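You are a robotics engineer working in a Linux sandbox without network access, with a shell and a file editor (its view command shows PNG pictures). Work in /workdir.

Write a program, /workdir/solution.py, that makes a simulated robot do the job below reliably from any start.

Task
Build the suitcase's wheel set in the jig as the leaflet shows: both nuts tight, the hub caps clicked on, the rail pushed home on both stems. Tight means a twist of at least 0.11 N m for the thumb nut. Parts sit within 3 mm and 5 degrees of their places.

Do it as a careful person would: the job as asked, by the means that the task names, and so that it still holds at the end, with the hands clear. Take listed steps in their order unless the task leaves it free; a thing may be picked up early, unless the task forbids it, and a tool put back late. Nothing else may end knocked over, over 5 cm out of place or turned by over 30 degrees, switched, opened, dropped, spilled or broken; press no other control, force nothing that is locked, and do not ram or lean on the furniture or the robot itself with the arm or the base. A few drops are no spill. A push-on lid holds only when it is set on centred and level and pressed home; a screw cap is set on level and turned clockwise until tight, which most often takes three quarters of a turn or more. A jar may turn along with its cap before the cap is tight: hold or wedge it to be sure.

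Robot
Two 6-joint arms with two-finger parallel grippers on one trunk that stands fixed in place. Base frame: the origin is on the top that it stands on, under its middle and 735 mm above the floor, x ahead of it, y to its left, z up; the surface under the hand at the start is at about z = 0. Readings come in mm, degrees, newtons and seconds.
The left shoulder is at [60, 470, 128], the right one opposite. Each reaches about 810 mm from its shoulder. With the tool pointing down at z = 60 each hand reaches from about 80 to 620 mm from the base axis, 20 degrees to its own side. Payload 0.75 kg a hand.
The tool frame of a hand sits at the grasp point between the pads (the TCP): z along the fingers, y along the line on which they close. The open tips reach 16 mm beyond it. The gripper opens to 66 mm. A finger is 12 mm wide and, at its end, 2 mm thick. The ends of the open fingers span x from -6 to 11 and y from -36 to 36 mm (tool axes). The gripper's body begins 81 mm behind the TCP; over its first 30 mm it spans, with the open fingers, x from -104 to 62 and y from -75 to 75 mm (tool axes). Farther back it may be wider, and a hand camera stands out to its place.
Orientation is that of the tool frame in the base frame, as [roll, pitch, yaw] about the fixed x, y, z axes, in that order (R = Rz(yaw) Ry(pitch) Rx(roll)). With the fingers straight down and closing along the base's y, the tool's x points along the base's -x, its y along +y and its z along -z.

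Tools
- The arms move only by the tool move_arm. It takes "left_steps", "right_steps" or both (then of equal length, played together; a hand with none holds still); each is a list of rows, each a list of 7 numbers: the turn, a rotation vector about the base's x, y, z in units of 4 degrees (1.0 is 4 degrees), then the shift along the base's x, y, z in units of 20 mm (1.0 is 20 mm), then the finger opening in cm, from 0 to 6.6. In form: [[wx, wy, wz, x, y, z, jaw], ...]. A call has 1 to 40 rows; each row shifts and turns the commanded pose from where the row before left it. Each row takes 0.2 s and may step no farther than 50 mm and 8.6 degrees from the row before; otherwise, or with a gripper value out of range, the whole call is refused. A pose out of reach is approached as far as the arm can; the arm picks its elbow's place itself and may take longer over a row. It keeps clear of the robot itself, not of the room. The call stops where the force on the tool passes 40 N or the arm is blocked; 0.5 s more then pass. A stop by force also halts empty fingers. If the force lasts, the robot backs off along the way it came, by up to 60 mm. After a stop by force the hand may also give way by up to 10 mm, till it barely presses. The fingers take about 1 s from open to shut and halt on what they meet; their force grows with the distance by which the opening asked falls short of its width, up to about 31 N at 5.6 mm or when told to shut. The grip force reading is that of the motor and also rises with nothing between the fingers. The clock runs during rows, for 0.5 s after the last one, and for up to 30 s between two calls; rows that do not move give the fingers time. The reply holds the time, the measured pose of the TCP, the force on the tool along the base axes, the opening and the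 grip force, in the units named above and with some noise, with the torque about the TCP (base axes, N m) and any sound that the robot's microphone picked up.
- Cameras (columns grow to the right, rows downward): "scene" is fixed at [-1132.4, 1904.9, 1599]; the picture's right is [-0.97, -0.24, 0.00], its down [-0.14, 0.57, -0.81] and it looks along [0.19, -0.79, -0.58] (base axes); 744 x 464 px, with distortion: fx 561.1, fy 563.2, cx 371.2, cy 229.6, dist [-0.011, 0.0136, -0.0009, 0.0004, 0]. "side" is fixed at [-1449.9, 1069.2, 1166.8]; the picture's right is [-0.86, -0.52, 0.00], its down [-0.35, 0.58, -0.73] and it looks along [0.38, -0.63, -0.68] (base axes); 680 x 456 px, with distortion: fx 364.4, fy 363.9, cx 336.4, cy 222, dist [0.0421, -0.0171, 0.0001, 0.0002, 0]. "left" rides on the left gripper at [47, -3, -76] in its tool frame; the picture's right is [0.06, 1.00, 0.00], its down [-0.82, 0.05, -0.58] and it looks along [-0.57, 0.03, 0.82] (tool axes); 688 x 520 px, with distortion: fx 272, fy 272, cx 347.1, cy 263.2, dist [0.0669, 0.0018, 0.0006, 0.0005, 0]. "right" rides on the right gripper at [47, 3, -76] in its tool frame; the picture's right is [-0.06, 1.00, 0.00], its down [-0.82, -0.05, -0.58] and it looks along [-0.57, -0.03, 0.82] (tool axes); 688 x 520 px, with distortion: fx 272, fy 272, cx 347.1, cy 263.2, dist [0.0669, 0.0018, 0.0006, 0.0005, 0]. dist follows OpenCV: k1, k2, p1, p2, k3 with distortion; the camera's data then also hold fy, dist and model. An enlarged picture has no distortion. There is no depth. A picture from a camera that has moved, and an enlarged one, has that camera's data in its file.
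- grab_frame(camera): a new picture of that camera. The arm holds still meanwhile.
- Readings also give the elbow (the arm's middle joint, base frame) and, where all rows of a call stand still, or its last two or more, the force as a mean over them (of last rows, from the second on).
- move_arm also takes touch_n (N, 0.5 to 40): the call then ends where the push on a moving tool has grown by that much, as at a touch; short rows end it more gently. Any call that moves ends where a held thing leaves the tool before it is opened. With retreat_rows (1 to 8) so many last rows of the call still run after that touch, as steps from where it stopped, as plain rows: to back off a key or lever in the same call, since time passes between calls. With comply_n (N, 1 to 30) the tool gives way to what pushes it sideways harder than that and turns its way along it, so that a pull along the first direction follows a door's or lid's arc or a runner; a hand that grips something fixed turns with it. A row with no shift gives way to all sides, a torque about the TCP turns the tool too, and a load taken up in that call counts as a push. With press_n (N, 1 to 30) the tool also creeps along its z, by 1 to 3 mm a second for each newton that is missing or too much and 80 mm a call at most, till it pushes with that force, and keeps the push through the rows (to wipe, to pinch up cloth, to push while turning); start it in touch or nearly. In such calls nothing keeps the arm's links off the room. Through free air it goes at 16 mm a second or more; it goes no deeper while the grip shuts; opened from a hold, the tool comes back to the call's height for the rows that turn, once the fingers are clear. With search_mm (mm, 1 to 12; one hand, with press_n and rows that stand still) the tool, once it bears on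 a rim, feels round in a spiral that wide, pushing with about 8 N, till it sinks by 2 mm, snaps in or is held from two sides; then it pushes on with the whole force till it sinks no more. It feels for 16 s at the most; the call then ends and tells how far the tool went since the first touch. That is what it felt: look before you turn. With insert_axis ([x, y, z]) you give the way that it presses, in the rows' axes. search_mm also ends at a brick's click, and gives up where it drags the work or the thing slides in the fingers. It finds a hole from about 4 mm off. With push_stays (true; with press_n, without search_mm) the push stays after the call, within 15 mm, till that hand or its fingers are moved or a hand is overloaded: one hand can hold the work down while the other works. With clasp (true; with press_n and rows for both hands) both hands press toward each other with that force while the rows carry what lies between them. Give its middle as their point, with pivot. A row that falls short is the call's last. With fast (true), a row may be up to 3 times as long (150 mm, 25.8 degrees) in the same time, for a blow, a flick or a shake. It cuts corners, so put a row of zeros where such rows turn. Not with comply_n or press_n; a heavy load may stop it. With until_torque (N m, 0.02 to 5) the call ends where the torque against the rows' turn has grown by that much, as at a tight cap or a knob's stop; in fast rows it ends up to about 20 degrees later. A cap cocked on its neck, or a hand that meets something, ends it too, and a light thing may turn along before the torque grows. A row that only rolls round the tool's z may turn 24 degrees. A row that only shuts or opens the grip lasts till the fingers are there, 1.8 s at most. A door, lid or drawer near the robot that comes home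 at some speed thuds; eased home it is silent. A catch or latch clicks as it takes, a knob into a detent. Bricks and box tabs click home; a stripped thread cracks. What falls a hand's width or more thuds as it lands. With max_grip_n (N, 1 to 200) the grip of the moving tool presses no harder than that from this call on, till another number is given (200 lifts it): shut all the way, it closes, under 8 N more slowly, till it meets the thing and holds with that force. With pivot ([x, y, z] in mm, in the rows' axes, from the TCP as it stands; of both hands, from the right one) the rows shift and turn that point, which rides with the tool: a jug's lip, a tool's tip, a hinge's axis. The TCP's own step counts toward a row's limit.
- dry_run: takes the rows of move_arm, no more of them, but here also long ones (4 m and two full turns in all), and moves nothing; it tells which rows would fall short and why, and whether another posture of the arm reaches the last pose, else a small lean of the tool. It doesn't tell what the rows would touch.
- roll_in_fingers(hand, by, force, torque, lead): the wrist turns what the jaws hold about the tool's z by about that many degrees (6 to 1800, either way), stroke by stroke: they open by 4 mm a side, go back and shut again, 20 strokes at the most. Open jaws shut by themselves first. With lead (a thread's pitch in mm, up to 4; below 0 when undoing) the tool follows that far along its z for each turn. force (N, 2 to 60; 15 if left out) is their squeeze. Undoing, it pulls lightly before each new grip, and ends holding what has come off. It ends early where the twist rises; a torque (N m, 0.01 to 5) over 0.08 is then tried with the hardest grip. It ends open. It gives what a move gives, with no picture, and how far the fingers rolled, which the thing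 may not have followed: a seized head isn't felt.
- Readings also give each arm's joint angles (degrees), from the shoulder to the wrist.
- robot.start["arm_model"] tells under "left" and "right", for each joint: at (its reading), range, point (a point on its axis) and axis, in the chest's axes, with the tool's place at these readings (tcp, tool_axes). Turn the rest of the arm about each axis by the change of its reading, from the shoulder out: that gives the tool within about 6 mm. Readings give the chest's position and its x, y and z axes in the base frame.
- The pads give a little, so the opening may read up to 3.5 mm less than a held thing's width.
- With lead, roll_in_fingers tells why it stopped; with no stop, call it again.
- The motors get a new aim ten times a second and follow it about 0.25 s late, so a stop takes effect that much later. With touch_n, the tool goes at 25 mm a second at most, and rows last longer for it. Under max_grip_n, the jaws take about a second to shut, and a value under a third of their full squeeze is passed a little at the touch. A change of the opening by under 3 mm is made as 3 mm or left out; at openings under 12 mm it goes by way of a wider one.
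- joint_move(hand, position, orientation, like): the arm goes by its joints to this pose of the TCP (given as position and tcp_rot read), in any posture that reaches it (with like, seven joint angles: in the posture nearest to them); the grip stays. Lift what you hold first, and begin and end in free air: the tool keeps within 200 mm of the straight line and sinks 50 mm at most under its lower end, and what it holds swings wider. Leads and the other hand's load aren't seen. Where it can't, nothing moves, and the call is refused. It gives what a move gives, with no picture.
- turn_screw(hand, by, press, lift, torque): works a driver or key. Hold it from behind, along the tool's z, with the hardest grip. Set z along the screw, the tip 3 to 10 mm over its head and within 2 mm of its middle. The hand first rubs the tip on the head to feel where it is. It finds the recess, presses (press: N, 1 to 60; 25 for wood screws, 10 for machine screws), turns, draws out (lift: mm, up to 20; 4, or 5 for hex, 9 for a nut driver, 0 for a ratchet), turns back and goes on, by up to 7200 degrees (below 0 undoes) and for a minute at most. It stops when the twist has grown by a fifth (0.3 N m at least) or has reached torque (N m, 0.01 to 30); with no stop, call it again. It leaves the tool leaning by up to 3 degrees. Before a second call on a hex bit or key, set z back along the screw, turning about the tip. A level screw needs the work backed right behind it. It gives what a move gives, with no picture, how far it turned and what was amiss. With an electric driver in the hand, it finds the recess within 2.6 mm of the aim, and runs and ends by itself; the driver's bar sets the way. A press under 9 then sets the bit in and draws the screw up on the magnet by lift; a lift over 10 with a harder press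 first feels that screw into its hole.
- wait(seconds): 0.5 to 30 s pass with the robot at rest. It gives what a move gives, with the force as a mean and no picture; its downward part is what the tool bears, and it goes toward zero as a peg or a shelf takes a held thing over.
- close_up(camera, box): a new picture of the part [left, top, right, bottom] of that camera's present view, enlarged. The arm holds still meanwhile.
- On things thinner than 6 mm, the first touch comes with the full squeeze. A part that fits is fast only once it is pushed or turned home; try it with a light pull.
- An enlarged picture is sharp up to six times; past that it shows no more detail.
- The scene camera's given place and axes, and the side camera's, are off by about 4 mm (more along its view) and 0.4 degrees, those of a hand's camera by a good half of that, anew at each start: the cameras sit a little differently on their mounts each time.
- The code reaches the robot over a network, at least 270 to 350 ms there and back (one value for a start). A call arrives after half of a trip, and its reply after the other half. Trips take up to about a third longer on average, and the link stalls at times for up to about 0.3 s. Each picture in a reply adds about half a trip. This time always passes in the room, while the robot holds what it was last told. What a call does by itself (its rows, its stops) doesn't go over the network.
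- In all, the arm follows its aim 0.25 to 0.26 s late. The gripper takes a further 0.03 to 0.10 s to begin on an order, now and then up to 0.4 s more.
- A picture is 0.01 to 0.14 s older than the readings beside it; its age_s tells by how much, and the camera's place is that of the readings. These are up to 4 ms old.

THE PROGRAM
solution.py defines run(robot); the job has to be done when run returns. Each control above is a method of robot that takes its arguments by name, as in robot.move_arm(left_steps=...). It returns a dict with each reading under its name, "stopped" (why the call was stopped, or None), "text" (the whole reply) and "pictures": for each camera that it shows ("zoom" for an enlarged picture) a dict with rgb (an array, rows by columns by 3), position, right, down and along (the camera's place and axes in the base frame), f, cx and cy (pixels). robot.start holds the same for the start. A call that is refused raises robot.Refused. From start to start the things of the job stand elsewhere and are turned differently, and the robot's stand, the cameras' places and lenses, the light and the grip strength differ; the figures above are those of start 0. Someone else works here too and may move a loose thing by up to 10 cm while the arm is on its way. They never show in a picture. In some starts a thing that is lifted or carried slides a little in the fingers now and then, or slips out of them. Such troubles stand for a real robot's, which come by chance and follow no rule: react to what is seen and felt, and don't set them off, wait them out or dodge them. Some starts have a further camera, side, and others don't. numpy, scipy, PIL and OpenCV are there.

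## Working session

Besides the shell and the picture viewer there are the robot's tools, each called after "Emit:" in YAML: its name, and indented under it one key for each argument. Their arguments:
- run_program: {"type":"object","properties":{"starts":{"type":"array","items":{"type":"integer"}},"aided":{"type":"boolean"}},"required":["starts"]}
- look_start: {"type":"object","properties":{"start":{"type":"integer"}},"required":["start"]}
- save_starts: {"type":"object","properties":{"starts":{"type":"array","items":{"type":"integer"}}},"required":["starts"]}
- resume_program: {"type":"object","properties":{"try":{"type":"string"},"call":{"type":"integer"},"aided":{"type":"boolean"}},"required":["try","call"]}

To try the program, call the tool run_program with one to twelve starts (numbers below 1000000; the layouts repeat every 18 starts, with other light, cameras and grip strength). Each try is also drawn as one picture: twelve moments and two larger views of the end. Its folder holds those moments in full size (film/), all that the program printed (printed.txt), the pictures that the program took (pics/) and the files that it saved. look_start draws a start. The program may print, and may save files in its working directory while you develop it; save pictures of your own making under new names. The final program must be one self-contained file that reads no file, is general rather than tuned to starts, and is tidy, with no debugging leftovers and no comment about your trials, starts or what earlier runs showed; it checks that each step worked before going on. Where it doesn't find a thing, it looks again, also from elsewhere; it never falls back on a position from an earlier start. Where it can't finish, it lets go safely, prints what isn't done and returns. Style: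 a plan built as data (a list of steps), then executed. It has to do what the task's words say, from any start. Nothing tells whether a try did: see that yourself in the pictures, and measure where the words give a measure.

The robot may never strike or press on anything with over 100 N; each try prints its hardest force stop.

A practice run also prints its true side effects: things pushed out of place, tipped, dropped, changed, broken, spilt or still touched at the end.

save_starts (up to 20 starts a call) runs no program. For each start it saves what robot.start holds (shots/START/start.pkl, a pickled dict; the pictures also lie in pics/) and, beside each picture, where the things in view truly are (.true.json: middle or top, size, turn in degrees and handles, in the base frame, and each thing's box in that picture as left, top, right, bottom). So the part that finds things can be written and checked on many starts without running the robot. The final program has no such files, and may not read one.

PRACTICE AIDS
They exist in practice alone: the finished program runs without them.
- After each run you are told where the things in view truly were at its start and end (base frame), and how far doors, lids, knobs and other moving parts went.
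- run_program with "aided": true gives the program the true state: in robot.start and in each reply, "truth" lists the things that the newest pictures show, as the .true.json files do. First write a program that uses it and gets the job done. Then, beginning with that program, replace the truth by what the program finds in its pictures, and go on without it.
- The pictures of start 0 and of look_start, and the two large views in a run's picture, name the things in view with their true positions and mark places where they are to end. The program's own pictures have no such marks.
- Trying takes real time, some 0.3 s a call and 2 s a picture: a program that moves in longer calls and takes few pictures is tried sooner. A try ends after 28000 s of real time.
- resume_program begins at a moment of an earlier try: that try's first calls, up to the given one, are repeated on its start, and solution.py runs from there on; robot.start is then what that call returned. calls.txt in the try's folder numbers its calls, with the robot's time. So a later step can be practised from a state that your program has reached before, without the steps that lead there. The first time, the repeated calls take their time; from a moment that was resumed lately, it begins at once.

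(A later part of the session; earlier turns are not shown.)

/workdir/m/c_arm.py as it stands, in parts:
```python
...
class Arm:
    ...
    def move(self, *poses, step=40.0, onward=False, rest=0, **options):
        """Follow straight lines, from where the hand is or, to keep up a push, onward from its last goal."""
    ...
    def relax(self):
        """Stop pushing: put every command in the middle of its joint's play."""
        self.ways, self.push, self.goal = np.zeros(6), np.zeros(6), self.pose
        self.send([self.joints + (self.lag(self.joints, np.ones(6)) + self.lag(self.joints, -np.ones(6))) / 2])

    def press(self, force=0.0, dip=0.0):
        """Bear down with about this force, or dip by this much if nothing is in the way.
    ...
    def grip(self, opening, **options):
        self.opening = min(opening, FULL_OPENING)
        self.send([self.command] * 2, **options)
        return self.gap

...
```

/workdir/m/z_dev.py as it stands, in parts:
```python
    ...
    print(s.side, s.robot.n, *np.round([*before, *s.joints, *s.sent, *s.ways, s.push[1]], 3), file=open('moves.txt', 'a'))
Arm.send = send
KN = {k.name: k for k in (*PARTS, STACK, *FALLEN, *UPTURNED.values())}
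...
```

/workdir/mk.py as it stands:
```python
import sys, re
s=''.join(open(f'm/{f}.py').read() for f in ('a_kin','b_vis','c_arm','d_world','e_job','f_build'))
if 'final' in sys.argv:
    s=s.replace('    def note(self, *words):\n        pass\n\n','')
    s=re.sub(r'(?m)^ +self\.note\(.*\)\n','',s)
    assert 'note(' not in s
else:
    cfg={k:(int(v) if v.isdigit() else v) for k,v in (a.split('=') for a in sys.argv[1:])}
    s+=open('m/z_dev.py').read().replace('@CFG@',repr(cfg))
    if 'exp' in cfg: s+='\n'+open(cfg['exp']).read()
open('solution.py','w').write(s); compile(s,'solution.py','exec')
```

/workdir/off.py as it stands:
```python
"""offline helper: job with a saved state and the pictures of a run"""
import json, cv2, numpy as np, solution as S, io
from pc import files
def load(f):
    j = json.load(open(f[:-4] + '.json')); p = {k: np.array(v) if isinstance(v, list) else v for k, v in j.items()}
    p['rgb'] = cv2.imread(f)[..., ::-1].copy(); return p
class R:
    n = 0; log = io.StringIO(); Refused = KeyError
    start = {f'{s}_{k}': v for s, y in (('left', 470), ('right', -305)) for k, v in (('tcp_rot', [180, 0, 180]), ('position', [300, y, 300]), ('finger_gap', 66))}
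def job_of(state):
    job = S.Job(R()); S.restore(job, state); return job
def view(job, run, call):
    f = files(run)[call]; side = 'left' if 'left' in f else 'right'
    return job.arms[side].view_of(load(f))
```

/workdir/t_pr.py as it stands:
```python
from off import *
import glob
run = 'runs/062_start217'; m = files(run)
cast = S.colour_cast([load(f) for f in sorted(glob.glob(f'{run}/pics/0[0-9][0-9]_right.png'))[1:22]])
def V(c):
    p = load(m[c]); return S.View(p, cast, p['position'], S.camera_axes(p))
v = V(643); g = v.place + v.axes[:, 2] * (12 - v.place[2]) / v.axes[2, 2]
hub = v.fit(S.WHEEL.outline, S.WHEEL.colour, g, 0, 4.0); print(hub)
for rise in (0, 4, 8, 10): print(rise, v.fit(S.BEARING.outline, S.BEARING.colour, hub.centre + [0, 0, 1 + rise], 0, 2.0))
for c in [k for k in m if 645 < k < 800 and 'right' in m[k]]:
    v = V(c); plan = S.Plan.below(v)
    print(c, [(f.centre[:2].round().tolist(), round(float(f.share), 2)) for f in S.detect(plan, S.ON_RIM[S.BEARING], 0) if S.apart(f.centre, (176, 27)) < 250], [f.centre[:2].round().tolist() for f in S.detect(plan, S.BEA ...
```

Emit:
resume_program:
  try: "062_start221"
  call: 407
  aided: true

```text
start 221: the program ran to its end; ended at 776 s after 2 calls; force stops 0; side effects: wheel wheel00 is still touched; picture: runs/064_start221/film.png
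truly, at the start (base frame, mm): wheel axle middle [271.0, -344.0, 31.0], turned -99.0 degrees; wheel bearing middle [363.0, 150.0, 7.0], turned 98.0 degrees; suitcase wheel middle [173.0, 75.0, 6.0], turned -44.0 degrees; wheel bearing middle [483.0, -184.0, 7.0], turned 155.0 degrees; suitcase wheel middle [106.0, -77.0, 6.0], turned -39.0 degrees; castor leg middle [472.0, -9.0, 7.0], turned 69.0 degrees; wheel washer middle [356.0, -433.0, 20.0], turned -82.0 degrees; wheel axle middle [463.0, -236.0, 31.0], turned -62.0 degrees; wheel bearing middle [331.0, -351.0, 7.0], turned 135.0 degrees; suitcase wheel middle [489.0, -109.0, 6.0], turned -89.0 degrees; wheel bearing middle [219.0, -306.0, 7.0], turned -42.0 degrees; suitcase wheel middle [270.0, 136.0, 6.0], turned 139.0 degrees; castor leg middle [350.0, 8.0, 7.0], turned 118.0 degrees; wheel washer middle [365.0, -494.0, 20.0], turned -82.0 degrees; castor rail middle [201.0, -174.0, 22.0], turned -77.0 degrees; thumb nut middle [464.0, -347.0, 5.0], turned -102.0 degrees
truly, at the end (base frame, mm): wheel axle middle [375.0, -244.0, 43.0], turned -90.0 degrees; wheel bearing middle [363.0, 150.0, 7.0], turned 98.0 degrees; suitcase wheel middle [376.0, -95.0, 27.0], turned -123.0 degrees; wheel bearing middle [483.0, -184.0, 7.0], turned 155.0 degrees; suitcase wheel middle [376.0, -244.0, 26.0], turned -123.0 degrees; castor leg middle [472.0, -9.0, 7.0], turned 69.0 degrees; wheel washer middle [356.0, -433.0, 20.0], turned -82.0 degrees; wheel axle middle [375.0, -94.0, 43.0], turned -90.0 degrees; wheel bearing middle [376.0, -95.0, 27.0], turned 109.0 degrees; suitcase wheel middle [489.0, -109.0, 6.0], turned -89.0 degrees; wheel bearing middle [375.0, -243.0, 27.0], turned -88.0 degrees; suitcase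 wheel middle [270.0, 136.0, 6.0], turned 139.0 degrees; castor leg middle [350.0, 8.0, 7.0], turned 118.0 degrees; wheel washer middle [365.0, -494.0, 20.0], turned -82.0 degrees; castor rail middle [201.0, -174.0, 22.0], turned -77.0 degrees; thumb nut middle [464.0, -347.0, 5.0], turned -102.0 degrees
[376.8, -98.8, 42.1] [-179.5, -0.7, 179.4] [0.9, 1.8, 2.7] 50.0
[376.9, -98.6, 41.3] [-179.5, -0.7, 179.4] 50.0
suitcase wheel [376.0, -94.0, 27.0] [21.0, 33.0] 0
wheel axle [375.0, -94.0, 43.0] [12.0, 74.0] 0
wheel bearing [376.0, -94.0, 28.0] [21.0, 34.0] 0
```

```bash
cd /workdir; cp x/peek.py solution.py; cat solution.py
```

```text
def run(robot):
    s = robot.start; print(s["right_position"], s["right_tcp_rot"], s["right_contact_force"], s["right_finger_gap"])
    r = robot.grab_frame(camera="right"); T = r['truth']; T = T.get('things', T) if isinstance(T, dict) else T
    p = robot.wait(seconds=0.5); print(p['right_position'], p['right_tcp_rot'], p['right_finger_gap'])
    for t in T:
        if 'centre' in t and abs(t['centre'][0] - p['right_position'][0]) < 80 and abs(t['centre'][1] - p['right_position'][1]) < 80: print(t['name'], t['centre'], t.get('foot_top_z'), t.get('tilt'))
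```

Emit:
resume_program:
  try: "062_start221"
  call: 411
  aided: true

```text
start 221: the program ran to its end; ended at 781 s after 2 calls; force stops 0; side effects: none; picture: runs/065_start221/film.png
truly, at the start (base frame, mm): wheel axle middle [271.0, -344.0, 31.0], turned -99.0 degrees; wheel bearing middle [363.0, 150.0, 7.0], turned 98.0 degrees; suitcase wheel middle [173.0, 75.0, 6.0], turned -44.0 degrees; wheel bearing middle [483.0, -184.0, 7.0], turned 155.0 degrees; suitcase wheel middle [106.0, -77.0, 6.0], turned -39.0 degrees; castor leg middle [472.0, -9.0, 7.0], turned 69.0 degrees; wheel washer middle [356.0, -433.0, 20.0], turned -82.0 degrees; wheel axle middle [463.0, -236.0, 31.0], turned -62.0 degrees; wheel bearing middle [331.0, -351.0, 7.0], turned 135.0 degrees; suitcase wheel middle [489.0, -109.0, 6.0], turned -89.0 degrees; wheel bearing middle [219.0, -306.0, 7.0], turned -42.0 degrees; suitcase wheel middle [270.0, 136.0, 6.0], turned 139.0 degrees; castor leg middle [350.0, 8.0, 7.0], turned 118.0 degrees; wheel washer middle [365.0, -494.0, 20.0], turned -82.0 degrees; castor rail middle [201.0, -174.0, 22.0], turned -77.0 degrees; thumb nut middle [464.0, -347.0, 5.0], turned -102.0 degrees
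truly, at the end (base frame, mm): wheel axle middle [375.0, -244.0, 43.0], turned -90.0 degrees; suitcase wheel middle [376.0, -96.0, 31.0], turned -17.0 degrees; wheel bearing middle [483.0, -184.0, 7.0], turned 155.0 degrees; suitcase wheel middle [376.0, -244.0, 26.0], turned -123.0 degrees; castor leg middle [472.0, -9.0, 7.0], turned 69.0 degrees; wheel washer middle [356.0, -433.0, 20.0], turned -82.0 degrees; wheel axle middle [376.0, -101.0, 46.0], turned -55.0 degrees; wheel bearing middle [375.0, -96.0, 31.0], turned -141.0 degrees; suitcase wheel middle [489.0, -109.0, 6.0], turned -89.0 degrees; wheel bearing middle [375.0, -243.0, 27.0], turned -88.0 degrees; suitcase wheel middle [270.0, 136.0, 6.0], turned 139.0 degrees; castor leg middle [350.0, 8.0, 7.0], turned 118.0 degrees; wheel washer middle [365.0, -494.0, 20.0], turned -82.0 degrees; castor rail middle [201.0, -174.0, 22.0], turned -77.0 degrees; thumb nut middle [464.0, -347.0, 5.0], turned -102.0 degrees; hub cap middle [100.0, -217.0, 6.0], turned -120.0 degrees
[377.1, -98.3, 42.3] [-179.6, -0.6, 179.4] [0.2, -0.3, -0.7] 63.8
[377.2, -98.3, 42.5] [-179.6, -0.6, 179.4] 63.8
suitcase wheel [376.0, -96.0, 31.0] [15.0, 47.0] 18
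wheel axle [376.0, -101.0, 46.0] [11.0, 81.0] 18
wheel bearing [375.0, -96.0, 31.0] [20.0, 41.0] 15
```

```bash
cd /workdir && cat > solution.py <<'EOF'
def run(robot):
    def show(tag, p):
        T = p.get('truth') or []; T = T.get('things', T) if isinstance(T, dict) else T
        print(tag, p['t'], p['right_position'], p['right_contact_force'], p['right_finger_gap'], p['right_finger_force'], *[f"{t['name'].split()[-1]}{t['centre']}t{t.get('tilt')}y{t.get('turn')}".replace(' ', '') for t in T if 'centre' in t and abs(t['centre'][0] - 375) < 30 and abs(t['centre'][1] + 94) < 30])
    show('start', robot.start)
    show('8', robot.move_arm(right_steps=[[0, 0, 0, 0, 0, 0, 0]] * 2, max_grip_n=8))
    show('2', robot.move_arm(right_steps=[[0, 0, 0, 0, 0, 0, 0]] * 2, max_grip_n=2))
    show('open', robot.move_arm(right_steps=[[0, 0, 0, 0, 0, 0, 6.4]] * 2, max_grip_n=200))
EOF
```

```text
(no output)
```

Emit:
resume_program:
  try: "062_start221"
  call: 408
  aided: true

```text
start 221: the program ran to its end; ended at 779 s after 3 calls; force stops 0; side effects: none; picture: runs/066_start221/film.png
truly, at the start (base frame, mm): wheel axle middle [271.0, -344.0, 31.0], turned -99.0 degrees; wheel bearing middle [363.0, 150.0, 7.0], turned 98.0 degrees; suitcase wheel middle [173.0, 75.0, 6.0], turned -44.0 degrees; wheel bearing middle [483.0, -184.0, 7.0], turned 155.0 degrees; suitcase wheel middle [106.0, -77.0, 6.0], turned -39.0 degrees; castor leg middle [472.0, -9.0, 7.0], turned 69.0 degrees; wheel washer middle [356.0, -433.0, 20.0], turned -82.0 degrees; wheel axle middle [463.0, -236.0, 31.0], turned -62.0 degrees; wheel bearing middle [331.0, -351.0, 7.0], turned 135.0 degrees; suitcase wheel middle [489.0, -109.0, 6.0], turned -89.0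 degrees; wheel bearing middle [219.0, -306.0, 7.0], turned -42.0 degrees; suitcase wheel middle [270.0, 136.0, 6.0], turned 139.0 degrees; castor leg middle [350.0, 8.0, 7.0], turned 118.0 degrees; wheel washer middle [365.0, -494.0, 20.0], turned -82.0 degrees; castor rail middle [201.0, -174.0, 22.0], turned -77.0 degrees; thumb nut middle [464.0, -347.0, 5.0], turned -102.0 degrees
truly, at the end (base frame, mm): wheel axle middle [375.0, -244.0, 43.0], turned -90.0 degrees; suitcase wheel middle [376.0, -96.0, 31.0], turned -17.0 degrees; wheel bearing middle [483.0, -184.0, 7.0], turned 155.0 degrees; suitcase wheel middle [376.0, -244.0, 26.0], turned -123.0 degrees; castor leg middle [472.0, -9.0, 7.0], turned 69.0 degrees; wheel washer middle [356.0, -433.0, 20.0], turned -82.0 degrees; wheel axle middle [376.0, -101.0, 46.0], turned -55.0 degrees; wheel bearing middle [375.0, -96.0, 31.0], turned -141.0 degrees; suitcase wheel middle [489.0, -109.0, 6.0], turned -89.0 degrees; wheel bearing middle [375.0, -243.0, 27.0], turned -88.0 degrees; suitcase wheel middle [270.0, 136.0, 6.0], turned 139.0 degrees; castor leg middle [350.0, 8.0, 7.0], turned 118.0 degrees; wheel washer middle [365.0, -494.0, 20.0], turned -82.0 degrees; castor rail middle [201.0, -174.0, 22.0], turned -77.0 degrees; thumb nut middle [464.0, -347.0, 5.0], turned -102.0 degrees; hub cap middle [100.0, -217.0, 6.0], turned -120.0 degrees
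start 774.8 [376.8, -98.6, 41.8] [-0.3, 0.5, -1.8] 50.0 33.2 wheel[376.0,-94.0,27.0]t0yNone axle[375.0,-94.0,43.0]t0yNone bearing[376.0,-94.0,28.0]t0yNone
8 776.2 [376.9, -98.6, 42.0] [0.3, 0.6, -1.5] 50.7 8.7 wheel[376.0,-94.0,27.0]t0yNone axle[375.0,-94.0,43.0]t0yNone bearing[376.0,-94.0,28.0]t0yNone
2 777.5 [376.9, -98.6, 42.1] [-0.7, 1.1, -1.7] 50.8 4.0 wheel[376.0,-94.0,27.0]t0yNone axle[375.0,-94.0,43.0]t0yNone bearing[376.0,-94.0,28.0]t0yNone
open 779.0 [377.0, -98.6, 42.3] [0.1, 0.1, -1.2] 63.8 0.2 wheel[376.0,-96.0,31.0]t18yNone axle[376.0,-101.0,46.0]t18yNone bearing[375.0,-96.0,31.0]t15yNone
```

```bash
cd /workdir && cat > x/rel_head.py <<'EOF'
def run(robot):
    def show(tag, p):
        T = p.get('truth') or []; T = T.get('things', T) if isinstance(T, dict) else T
        print(tag, p['right_position'], p['right_contact_force'], p['right_finger_gap'], p['right_finger_force'], *[f"{t['name'].split()[-1]}{t['centre']}t{t.get('tilt')}".replace(' ', '') for t in T if 'centre' in t and abs(t['centre'][0] - 375) < 30 and abs(t['centre'][1] + 94) < 30])
    def m(tag, z=0, jaw=0, n=2, **k): show(tag, robot.move_arm(right_steps=[[0, 0, 0, 0, 0, z / 20, jaw]] + [[0, 0, 0, 0, 0, 0, jaw]] * (n - 1), **k))
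EOF
(cat x/rel_head.py; cat <<'EOF'
    m('8', max_grip_n=8); m('2', max_grip_n=2); m('wait', n=3)
    m('53', jaw=5.35); m('56', jaw=5.7); m('open', jaw=6.4, max_grip_n=200)
EOF
) > solution.py
```

```text
(no output)
```

Emit:
resume_program:
  try: "062_start221"
  call: 408
  aided: true

```text
start 221: the program ran to its end; ended at 783 s after 6 calls; force stops 0; side effects: none; picture: runs/067_start221/film.png
truly, at the start (base frame, mm): wheel axle middle [271.0, -344.0, 31.0], turned -99.0 degrees; wheel bearing middle [363.0, 150.0, 7.0], turned 98.0 degrees; suitcase wheel middle [173.0, 75.0, 6.0], turned -44.0 degrees; wheel bearing middle [483.0, -184.0, 7.0], turned 155.0 degrees; suitcase wheel middle [106.0, -77.0, 6.0], turned -39.0 degrees; castor leg middle [472.0, -9.0, 7.0], turned 69.0 degrees; wheel washer middle [356.0, -433.0, 20.0], turned -82.0 degrees; wheel axle middle [463.0, -236.0, 31.0], turned -62.0 degrees; wheel bearing middle [331.0, -351.0, 7.0], turned 135.0 degrees; suitcase wheel middle [489.0, -109.0, 6.0], turned -89.0 degrees; wheel bearing middle [219.0, -306.0, 7.0], turned -42.0 degrees; suitcase wheel middle [270.0, 136.0, 6.0], turned 139.0 degrees; castor leg middle [350.0, 8.0, 7.0], turned 118.0 degrees; wheel washer middle [365.0, -494.0, 20.0], turned -82.0 degrees; castor rail middle [201.0, -174.0, 22.0], turned -77.0 degrees; thumb nut middle [464.0, -347.0, 5.0], turned -102.0 degrees
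truly, at the end (base frame, mm): wheel axle middle [375.0, -244.0, 43.0], turned -90.0 degrees; suitcase wheel middle [377.0, -91.0, 35.0], turned -29.0 degrees; wheel bearing middle [483.0, -184.0, 7.0], turned 155.0 degrees; suitcase wheel middle [376.0, -244.0, 26.0], turned -123.0 degrees; castor leg middle [472.0, -9.0, 7.0], turned 69.0 degrees; wheel washer middle [356.0, -433.0, 20.0], turned -82.0 degrees; wheel axle middle [379.0, -84.0, 43.0], turned -41.0 degrees; wheel bearing middle [376.0, -94.0, 31.0], turned 170.0 degrees; suitcase wheel middle [489.0, -109.0, 6.0], turned -89.0 degrees; wheel bearing middle [375.0, -243.0, 27.0], turned -88.0 degrees; suitcase wheel middle [270.0, 136.0, 6.0], turned 139.0 degrees; castor leg middle [350.0, 8.0, 7.0], turned 118.0 degrees; wheel washer middle [365.0, -494.0, 20.0], turned -82.0 degrees; castor rail middle [201.0, -174.0, 22.0], turned -77.0 degrees; thumb nut middle [464.0, -347.0, 5.0], turned -102.0 degrees; hub cap middle [100.0, -217.0, 6.0], turned -120.0 degrees
8 [376.9, -98.6, 42.0] [0.3, 0.6, -1.5] 50.7 8.7 wheel[376.0,-94.0,27.0]t0 axle[375.0,-94.0,43.0]t0 bearing[376.0,-94.0,28.0]t0
2 [376.9, -98.6, 42.1] [-0.7, 1.1, -1.7] 50.8 4.0 wheel[376.0,-94.0,27.0]t0 axle[375.0,-94.0,43.0]t0 bearing[376.0,-94.0,28.0]t0
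wait [376.9, -98.6, 42.2] [-0.2, 0.3, -1.6] 50.8 3.3 wheel[376.0,-94.0,28.0]t0 axle[375.0,-94.0,43.0]t0 bearing[376.0,-94.0,28.0]t0
53 [377.4, -98.4, 42.4] [0.9, 1.2, -1.8] 53.7 0.3 wheel[377.0,-91.0,35.0]t30 axle[379.0,-85.0,43.0]t39 bearing[376.0,-94.0,31.0]t40
56 [377.5, -98.4, 42.5] [0.9, 1.1, -1.5] 56.8 0.1 wheel[377.0,-91.0,35.0]t30 axle[379.0,-84.0,43.0]t40 bearing[376.0,-94.0,31.0]t41
open [377.5, -98.5, 42.5] [2.4, 3.9, 0.9] 63.8 0.1 wheel[377.0,-91.0,35.0]t30 axle[379.0,-84.0,43.0]t40 bearing[376.0,-94.0,31.0]t41
```

```bash
cd /workdir && (cat x/rel_head.py; cat <<'EOF'
    m('8', max_grip_n=8); m('2', max_grip_n=2); m('wait', n=3)
    m('open', jaw=6.4, max_grip_n=200)
EOF
) > solution.py
```

```text
(no output)
```

Emit:
resume_program:
  try: "062_start221"
  call: 408
  aided: true

```text
start 221: the program ran to its end; ended at 781 s after 4 calls; force stops 0; side effects: wheel wheel00 is still touched; picture: runs/068_start221/film.png
truly, at the start (base frame, mm): wheel axle middle [271.0, -344.0, 31.0], turned -99.0 degrees; wheel bearing middle [363.0, 150.0, 7.0], turned 98.0 degrees; suitcase wheel middle [173.0, 75.0, 6.0], turned -44.0 degrees; wheel bearing middle [483.0, -184.0, 7.0], turned 155.0 degrees; suitcase wheel middle [106.0, -77.0, 6.0], turned -39.0 degrees; castor leg middle [472.0, -9.0, 7.0], turned 69.0 degrees; wheel washer middle [356.0, -433.0, 20.0], turned -82.0 degrees; wheel axle middle [463.0, -236.0, 31.0], turned -62.0 degrees; wheel bearing middle [331.0, -351.0, 7.0], turned 135.0 degrees; suitcase wheel middle [489.0, -109.0, 6.0], turned -89.0 degrees; wheel bearing middle [219.0, -306.0, 7.0], turned -42.0 degrees; suitcase wheel middle [270.0, 136.0, 6.0], turned 139.0 degrees; castor leg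 middle [350.0, 8.0, 7.0], turned 118.0 degrees; wheel washer middle [365.0, -494.0, 20.0], turned -82.0 degrees; castor rail middle [201.0, -174.0, 22.0], turned -77.0 degrees; thumb nut middle [464.0, -347.0, 5.0], turned -102.0 degrees
truly, at the end (base frame, mm): wheel axle middle [375.0, -244.0, 43.0], turned -90.0 degrees; suitcase wheel middle [367.0, -87.0, 38.0], turned -12.0 degrees; wheel bearing middle [483.0, -184.0, 7.0], turned 155.0 degrees; suitcase wheel middle [376.0, -244.0, 26.0], turned -123.0 degrees; castor leg middle [472.0, -9.0, 7.0], turned 69.0 degrees; wheel washer middle [356.0, -433.0, 20.0], turned -82.0 degrees; wheel axle middle [367.0, -80.0, 41.0], turned -39.0 degrees; wheel bearing middle [373.0, -90.0, 30.0], turned -177.0 degrees; suitcase wheel middle [489.0, -109.0, 6.0], turned -89.0 degrees; wheel bearing middle [375.0, -243.0, 27.0], turned -88.0 degrees; suitcase wheel middle [270.0, 136.0, 6.0], turned 139.0 degrees; castor leg middle [350.0, 8.0, 7.0], turned 118.0 degrees; wheel washer middle [365.0, -494.0, 20.0], turned -82.0 degrees; castor rail middle [201.0, -174.0, 22.0], turned -77.0 degrees; thumb nut middle [464.0, -347.0, 5.0], turned -102.0 degrees; hub cap middle [100.0, -217.0, 6.0], turned -120.0 degrees
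8 [376.9, -98.6, 42.0] [0.3, 0.6, -1.5] 50.7 8.7 wheel[376.0,-94.0,27.0]t0 axle[375.0,-94.0,43.0]t0 bearing[376.0,-94.0,28.0]t0
2 [376.9, -98.6, 42.1] [-0.7, 1.1, -1.7] 50.8 4.0 wheel[376.0,-94.0,27.0]t0 axle[375.0,-94.0,43.0]t0 bearing[376.0,-94.0,28.0]t0
wait [376.9, -98.6, 42.2] [-0.2, 0.3, -1.6] 50.8 3.3 wheel[376.0,-94.0,28.0]t0 axle[375.0,-94.0,43.0]t0 bearing[376.0,-94.0,28.0]t0
open [377.4, -98.4, 42.4] [1.5, 1.6, -1.4] 63.8 0.2 wheel[367.0,-87.0,38.0]t41 axle[367.0,-80.0,41.0]t47 bearing[373.0,-90.0,30.0]t46
```

```bash
cd /workdir && (cat x/rel_head.py; cat <<'EOF'
    m('down', z=-4); m('down', z=-4); m('down', z=-4); m('down', z=-4)
    m('8', max_grip_n=8); m('2', max_grip_n=2)
    m('open', jaw=6.4, max_grip_n=200)
EOF
) > solution.py
```

```text
(no output)
```

Emit:
resume_program:
  try: "062_start221"
  call: 408
  aided: true

```text
start 221: the program ran to its end; ended at 785 s after 7 calls; force stops 0; side effects: none; picture: runs/069_start221/film.png
truly, at the start (base frame, mm): wheel axle middle [271.0, -344.0, 31.0], turned -99.0 degrees; wheel bearing middle [363.0, 150.0, 7.0], turned 98.0 degrees; suitcase wheel middle [173.0, 75.0, 6.0], turned -44.0 degrees; wheel bearing middle [483.0, -184.0, 7.0], turned 155.0 degrees; suitcase wheel middle [106.0, -77.0, 6.0], turned -39.0 degrees; castor leg middle [472.0, -9.0, 7.0], turned 69.0 degrees; wheel washer middle [356.0, -433.0, 20.0], turned -82.0 degrees; wheel axle middle [463.0, -236.0, 31.0], turned -62.0 degrees; wheel bearing middle [331.0, -351.0, 7.0], turned 135.0 degrees; suitcase wheel middle [489.0, -109.0, 6.0], turned -89.0 degrees; wheel bearing middle [219.0, -306.0, 7.0], turned -42.0 degrees; suitcase wheel middle [270.0, 136.0, 6.0], turned 139.0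 degrees; castor leg middle [350.0, 8.0, 7.0], turned 118.0 degrees; wheel washer middle [365.0, -494.0, 20.0], turned -82.0 degrees; castor rail middle [201.0, -174.0, 22.0], turned -77.0 degrees; thumb nut middle [464.0, -347.0, 5.0], turned -102.0 degrees
truly, at the end (base frame, mm): wheel axle middle [375.0, -244.0, 43.0], turned -90.0 degrees; suitcase wheel middle [376.0, -94.0, 26.0], turned -123.0 degrees; wheel bearing middle [483.0, -184.0, 7.0], turned 155.0 degrees; suitcase wheel middle [376.0, -244.0, 26.0], turned -123.0 degrees; castor leg middle [472.0, -9.0, 7.0], turned 69.0 degrees; wheel washer middle [356.0, -433.0, 20.0], turned -82.0 degrees; wheel axle middle [375.0, -94.0, 43.0], turned -90.0 degrees; wheel bearing middle [375.0, -94.0, 27.0], turned 109.0 degrees; suitcase wheel middle [489.0, -109.0, 6.0], turned -89.0 degrees; wheel bearing middle [375.0, -243.0, 27.0], turned -88.0 degrees; suitcase wheel middle [270.0, 136.0, 6.0], turned 139.0 degrees; castor leg middle [350.0, 8.0, 7.0], turned 118.0 degrees; wheel washer middle [365.0, -494.0, 20.0], turned -82.0 degrees; castor rail middle [201.0, -174.0, 22.0], turned -77.0 degrees; thumb nut middle [464.0, -347.0, 5.0], turned -102.0 degrees; hub cap middle [100.0, -217.0, 6.0], turned -120.0 degrees
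down [376.9, -98.5, 41.9] [-1.3, -0.7, -0.2] 50.0 32.5 wheel[376.0,-94.0,27.0]t0 axle[375.0,-94.0,43.0]t0 bearing[376.0,-94.0,28.0]t0
down [376.9, -98.3, 41.8] [-1.1, -0.3, 2.7] 50.0 32.4 wheel[376.0,-94.0,27.0]t0 axle[375.0,-94.0,43.0]t0 bearing[376.0,-94.0,28.0]t0
down [377.0, -98.1, 40.4] [0.9, 1.1, 11.6] 50.0 32.6 wheel[376.0,-94.0,26.0]t0 axle[375.0,-94.0,43.0]t0 bearing[376.0,-94.0,26.0]t0
down [377.0, -98.2, 40.4] [-0.3, -2.0, 16.1] 50.0 33.1 wheel[376.0,-94.0,26.0]t0 axle[375.0,-94.0,43.0]t0 bearing[376.0,-94.0,26.0]t0
8 [377.2, -98.0, 40.2] [-3.6, -1.6, 10.9] 50.7 8.4 wheel[376.0,-94.0,26.0]t0 axle[375.0,-94.0,43.0]t0 bearing[376.0,-94.0,26.0]t0
2 [378.0, -97.9, 38.9] [-2.1, -2.6, 6.1] 51.0 2.3 wheel[376.0,-94.0,26.0]t0 axle[375.0,-94.0,43.0]t0 bearing[376.0,-93.0,26.0]t0
open [378.3, -97.6, 38.7] [3.9, 3.9, 0.6] 63.9 0.0 wheel[376.0,-94.0,26.0]t0 axle[375.0,-94.0,43.0]t0 bearing[375.0,-94.0,27.0]t0
```

```bash
cd /workdir && (cat x/rel_head.py; cat <<'EOF'
    def tw(a): show('twist', robot.move_arm(right_steps=[[0, 0, a / 16, 0, 0, 0, 0]] * 4 + [[0] * 7]))
    tw(15); tw(-30); tw(15)
    m('8', max_grip_n=8); m('2', max_grip_n=2)
    m('open', jaw=6.4, max_grip_n=200)
EOF
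) > solution.py
```

```text
(no output)
```

Emit:
resume_program:
  try: "062_start221"
  call: 408
  aided: true

```text
start 221: the program ran to its end; ended at 785 s after 6 calls; force stops 0; side effects: none; picture: runs/070_start221/film.png
truly, at the start (base frame, mm): wheel axle middle [271.0, -344.0, 31.0], turned -99.0 degrees; wheel bearing middle [363.0, 150.0, 7.0], turned 98.0 degrees; suitcase wheel middle [173.0, 75.0, 6.0], turned -44.0 degrees; wheel bearing middle [483.0, -184.0, 7.0], turned 155.0 degrees; suitcase wheel middle [106.0, -77.0, 6.0], turned -39.0 degrees; castor leg middle [472.0, -9.0, 7.0], turned 69.0 degrees; wheel washer middle [356.0, -433.0, 20.0], turned -82.0 degrees; wheel axle middle [463.0, -236.0, 31.0], turned -62.0 degrees; wheel bearing middle [331.0, -351.0, 7.0], turned 135.0 degrees; suitcase wheel middle [489.0, -109.0, 6.0], turned -89.0 degrees; wheel bearing middle [219.0, -306.0, 7.0], turned -42.0 degrees; suitcase wheel middle [270.0, 136.0, 6.0], turned 139.0 degrees; castor leg middle [350.0, 8.0, 7.0], turned 118.0 degrees; wheel washer middle [365.0, -494.0, 20.0], turned -82.0 degrees; castor rail middle [201.0, -174.0, 22.0], turned -77.0 degrees; thumb nut middle [464.0, -347.0, 5.0], turned -102.0 degrees
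truly, at the end (base frame, mm): wheel axle middle [375.0, -244.0, 43.0], turned -90.0 degrees; suitcase wheel middle [375.0, -94.0, 31.0], turned -124.0 degrees; wheel bearing middle [483.0, -184.0, 7.0], turned 155.0 degrees; suitcase wheel middle [376.0, -244.0, 26.0], turned -123.0 degrees; castor leg middle [472.0, -9.0, 7.0], turned 69.0 degrees; wheel washer middle [356.0, -433.0, 20.0], turned -82.0 degrees; wheel axle middle [369.0, -94.0, 46.0], turned -64.0 degrees; wheel bearing middle [374.0, -94.0, 32.0], turned 107.0 degrees; suitcase wheel middle [489.0, -109.0, 6.0], turned -89.0 degrees; wheel bearing middle [375.0, -243.0, 27.0], turned -88.0 degrees; suitcase wheel middle [270.0, 136.0, 6.0], turned 139.0 degrees; castor leg middle [350.0, 8.0, 7.0], turned 118.0 degrees; wheel washer middle [365.0, -494.0, 20.0], turned -82.0 degrees; castor rail middle [201.0, -174.0, 22.0], turned -77.0 degrees; thumb nut middle [464.0, -347.0, 5.0], turned -102.0 degrees; hub cap middle [100.0, -217.0, 6.0], turned -120.0 degrees
twist [376.2, -98.4, 42.8] [-5.0, -5.4, -2.3] 50.0 33.0 wheel[376.0,-94.0,28.0]t0 axle[375.0,-94.0,43.0]t0 bearing[375.0,-94.0,29.0]t0
twist [376.9, -98.4, 43.1] [3.2, 3.1, 0.7] 50.0 32.8 wheel[376.0,-94.0,29.0]t0 axle[375.0,-94.0,43.0]t0 bearing[376.0,-94.0,29.0]t0
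twist [377.0, -98.4, 43.1] [0.5, 0.6, -0.9] 50.0 32.8 wheel[376.0,-94.0,29.0]t0 axle[375.0,-94.0,43.0]t0 bearing[376.0,-94.0,29.0]t0
8 [377.0, -98.5, 43.2] [0.4, 1.6, -0.3] 50.7 9.1 wheel[376.0,-94.0,29.0]t0 axle[375.0,-94.0,43.0]t0 bearing[376.0,-94.0,29.0]t0
2 [377.0, -98.5, 43.2] [-1.1, 1.3, -0.5] 50.8 3.9 wheel[376.0,-94.0,29.0]t0 axle[375.0,-94.0,43.0]t0 bearing[376.0,-94.0,29.0]t0
open [377.1, -98.5, 43.3] [0.5, 1.2, 0.6] 63.8 0.1 wheel[375.0,-94.0,31.0]t17 axle[369.0,-94.0,46.0]t20 bearing[374.0,-94.0,32.0]t17
```

```bash
cd /workdir && (cat x/rel_head.py; cat <<'EOF'
    arm = Arm(robot, 'right'); arm.opening = 0
    arm.command = arm.sent = arm.joints + (arm.lag(arm.joints, np.ones(6)) + arm.lag(arm.joints, -np.ones(6))) / 2
    arm.move(arm.pose - [0, 0, 1.5, 0, 0, 0], step=5); show('down', arm.reply)
    arm.press(6); show('press', arm.reply)
    arm.relax(); show('relax', arm.reply)
    for squeeze in (8, 2):
        arm.grip(0, max_grip_n=squeeze); show(squeeze, arm.reply)
    arm.grip(64, max_grip_n=200); show('open', arm.reply)
EOF
) > x/e_rel.py; python mk.py exp=x/e_rel.py; sed -i 's/^Arm.send = send$//' solution.py
```

```text
(no output)
```

Emit:
resume_program:
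  try: "062_start221"
  call: 408
  aided: true

```text
start 221: the program ran to its end; ended at 784 s after 6 calls; force stops 0; side effects: none; picture: runs/071_start221/film.png
truly, at the start (base frame, mm): wheel axle middle [271.0, -344.0, 31.0], turned -99.0 degrees; wheel bearing middle [363.0, 150.0, 7.0], turned 98.0 degrees; suitcase wheel middle [173.0, 75.0, 6.0], turned -44.0 degrees; wheel bearing middle [483.0, -184.0, 7.0], turned 155.0 degrees; suitcase wheel middle [106.0, -77.0, 6.0], turned -39.0 degrees; castor leg middle [472.0, -9.0, 7.0], turned 69.0 degrees; wheel washer middle [356.0, -433.0, 20.0], turned -82.0 degrees; wheel axle middle [463.0, -236.0, 31.0], turned -62.0 degrees; wheel bearing middle [331.0, -351.0, 7.0], turned 135.0 degrees; suitcase wheel middle [489.0, -109.0, 6.0], turned -89.0 degrees; wheel bearing middle [219.0, -306.0, 7.0], turned -42.0 degrees; suitcase wheel middle [270.0, 136.0, 6.0], turned 139.0 degrees; castor leg middle [350.0, 8.0, 7.0], turned 118.0 degrees; wheel washer middle [365.0, -494.0, 20.0], turned -82.0 degrees; castor rail middle [201.0, -174.0, 22.0], turned -77.0 degrees; thumb nut middle [464.0, -347.0, 5.0], turned -102.0 degrees
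truly, at the end (base frame, mm): wheel axle middle [375.0, -244.0, 43.0], turned -90.0 degrees; suitcase wheel middle [376.0, -94.0, 26.0], turned -123.0 degrees; wheel bearing middle [483.0, -184.0, 7.0], turned 155.0 degrees; suitcase wheel middle [376.0, -244.0, 26.0], turned -123.0 degrees; castor leg middle [472.0, -9.0, 7.0], turned 69.0 degrees; wheel washer middle [356.0, -433.0, 20.0], turned -82.0 degrees; wheel axle middle [375.0, -94.0, 43.0], turned -90.0 degrees; wheel bearing middle [376.0, -94.0, 27.0], turned 109.0 degrees; suitcase wheel middle [489.0, -109.0, 6.0], turned -89.0 degrees; wheel bearing middle [375.0, -243.0, 27.0], turned -88.0 degrees; suitcase wheel middle [270.0, 136.0, 6.0], turned 139.0 degrees; castor leg middle [350.0, 8.0, 7.0], turned 118.0 degrees; wheel washer middle [365.0, -494.0, 20.0], turned -82.0 degrees; castor rail middle [201.0, -174.0, 22.0], turned -77.0 degrees; thumb nut middle [464.0, -347.0, 5.0], turned -102.0 degrees; hub cap middle [100.0, -217.0, 6.0], turned -120.0 degrees
down [376.9, -98.4, 41.6] [0.7, 0.9, 1.8] 50.0 32.5 wheel[376.0,-94.0,27.0]t0 axle[375.0,-94.0,43.0]t0 bearing[376.0,-94.0,27.0]t1
press [376.9, -98.7, 40.5] [-3.2, -4.6, 7.6] 50.0 32.7 wheel[376.0,-94.0,26.0]t0 axle[375.0,-94.0,43.0]t0 bearing[376.0,-94.0,26.0]t0
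relax [376.9, -98.6, 40.5] [0.2, 2.0, -2.8] 50.0 32.7 wheel[376.0,-94.0,26.0]t0 axle[375.0,-94.0,43.0]t0 bearing[376.0,-94.0,26.0]t0
8 [377.0, -98.6, 40.6] [-0.1, 1.9, -2.0] 50.7 8.4 wheel[376.0,-94.0,26.0]t0 axle[375.0,-94.0,43.0]t0 bearing[376.0,-94.0,27.0]t0
2 [377.0, -98.6, 40.7] [-0.1, 0.1, -1.0] 50.8 3.0 wheel[376.0,-94.0,26.0]t0 axle[375.0,-94.0,43.0]t0 bearing[376.0,-94.0,27.0]t0
open [377.0, -98.6, 40.9] [-0.6, 2.1, -0.5] 63.8 0.1 wheel[376.0,-94.0,26.0]t0 axle[375.0,-94.0,43.0]t0 bearing[376.0,-94.0,27.0]t0
```

```bash
cd /workdir && python mk.py; sed -i 's/^v = V(643); g = .*/v = V(643); ray = v.axes @ np.append((np.array([344, 260]) - v.middle) \/ v.f, 1); g = v.place + ray * (12 - v.place[2]) \/ ray[2]/' t_pr.py; python t_pr.py
```

```text
Fit(centre=array([187.09,  21.86,  12.  ]), yaw=np.float64(-7.954003504429183e-15), growth=np.float64(-0.11412498160153306), share=np.float64(0.75), contrast=np.float64(42.56319652904165))
0 Fit(centre=array([187.62,  21.43,  13.  ]), yaw=np.float64(-4.9128310932276836e-14), growth=np.float64(-0.13405023927146248), share=np.float64(0.3125), contrast=np.float64(1.1072146621617407))
4 Fit(centre=array([184.9 ,  20.59,  17.  ]), yaw=np.float64(-6.804392765425308e-14), growth=np.float64(-0.23376570191259885), share=np.float64(0.4166666666666667), contrast=np.float64(28.30927848815919))
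8 Fit(centre=array([186.43,  20.38,  21.  ]), yaw=np.float64(1.2907889630645405e-13), growth=np.float64(-0.4986321870903577), share=np.float64(0.4791666666666667), contrast=np.float64(29.165591760115202))
10 Fit(centre=array([187.17,  20.26,  23.  ]), yaw=np.float64(1.6316089223591066e-15), growth=np.float64(-0.631614396358957), share=np.float64(0.5416666666666666), contrast=np.float64(29.146127700805675))
648 [] [[185.0, 22.0]]
652 [] [[190.0, 22.0]]
654 [] [[185.0, 21.0]]
657 [] [[191.0, 9.0]]
660 [] []
677 [] []
681 [] [[191.0, 9.0]]
683 [] [[185.0, 22.0]]
686 [] [[200.0, 6.0]]
689 [] []
691 [([174.0, -178.0], 0.59)] []
743 [] []
747 [] [[191.0, 9.0]]
749 [] [[185.0, 22.0]]
752 [] [[201.0, 6.0]]
755 [] []
757 [] []
```

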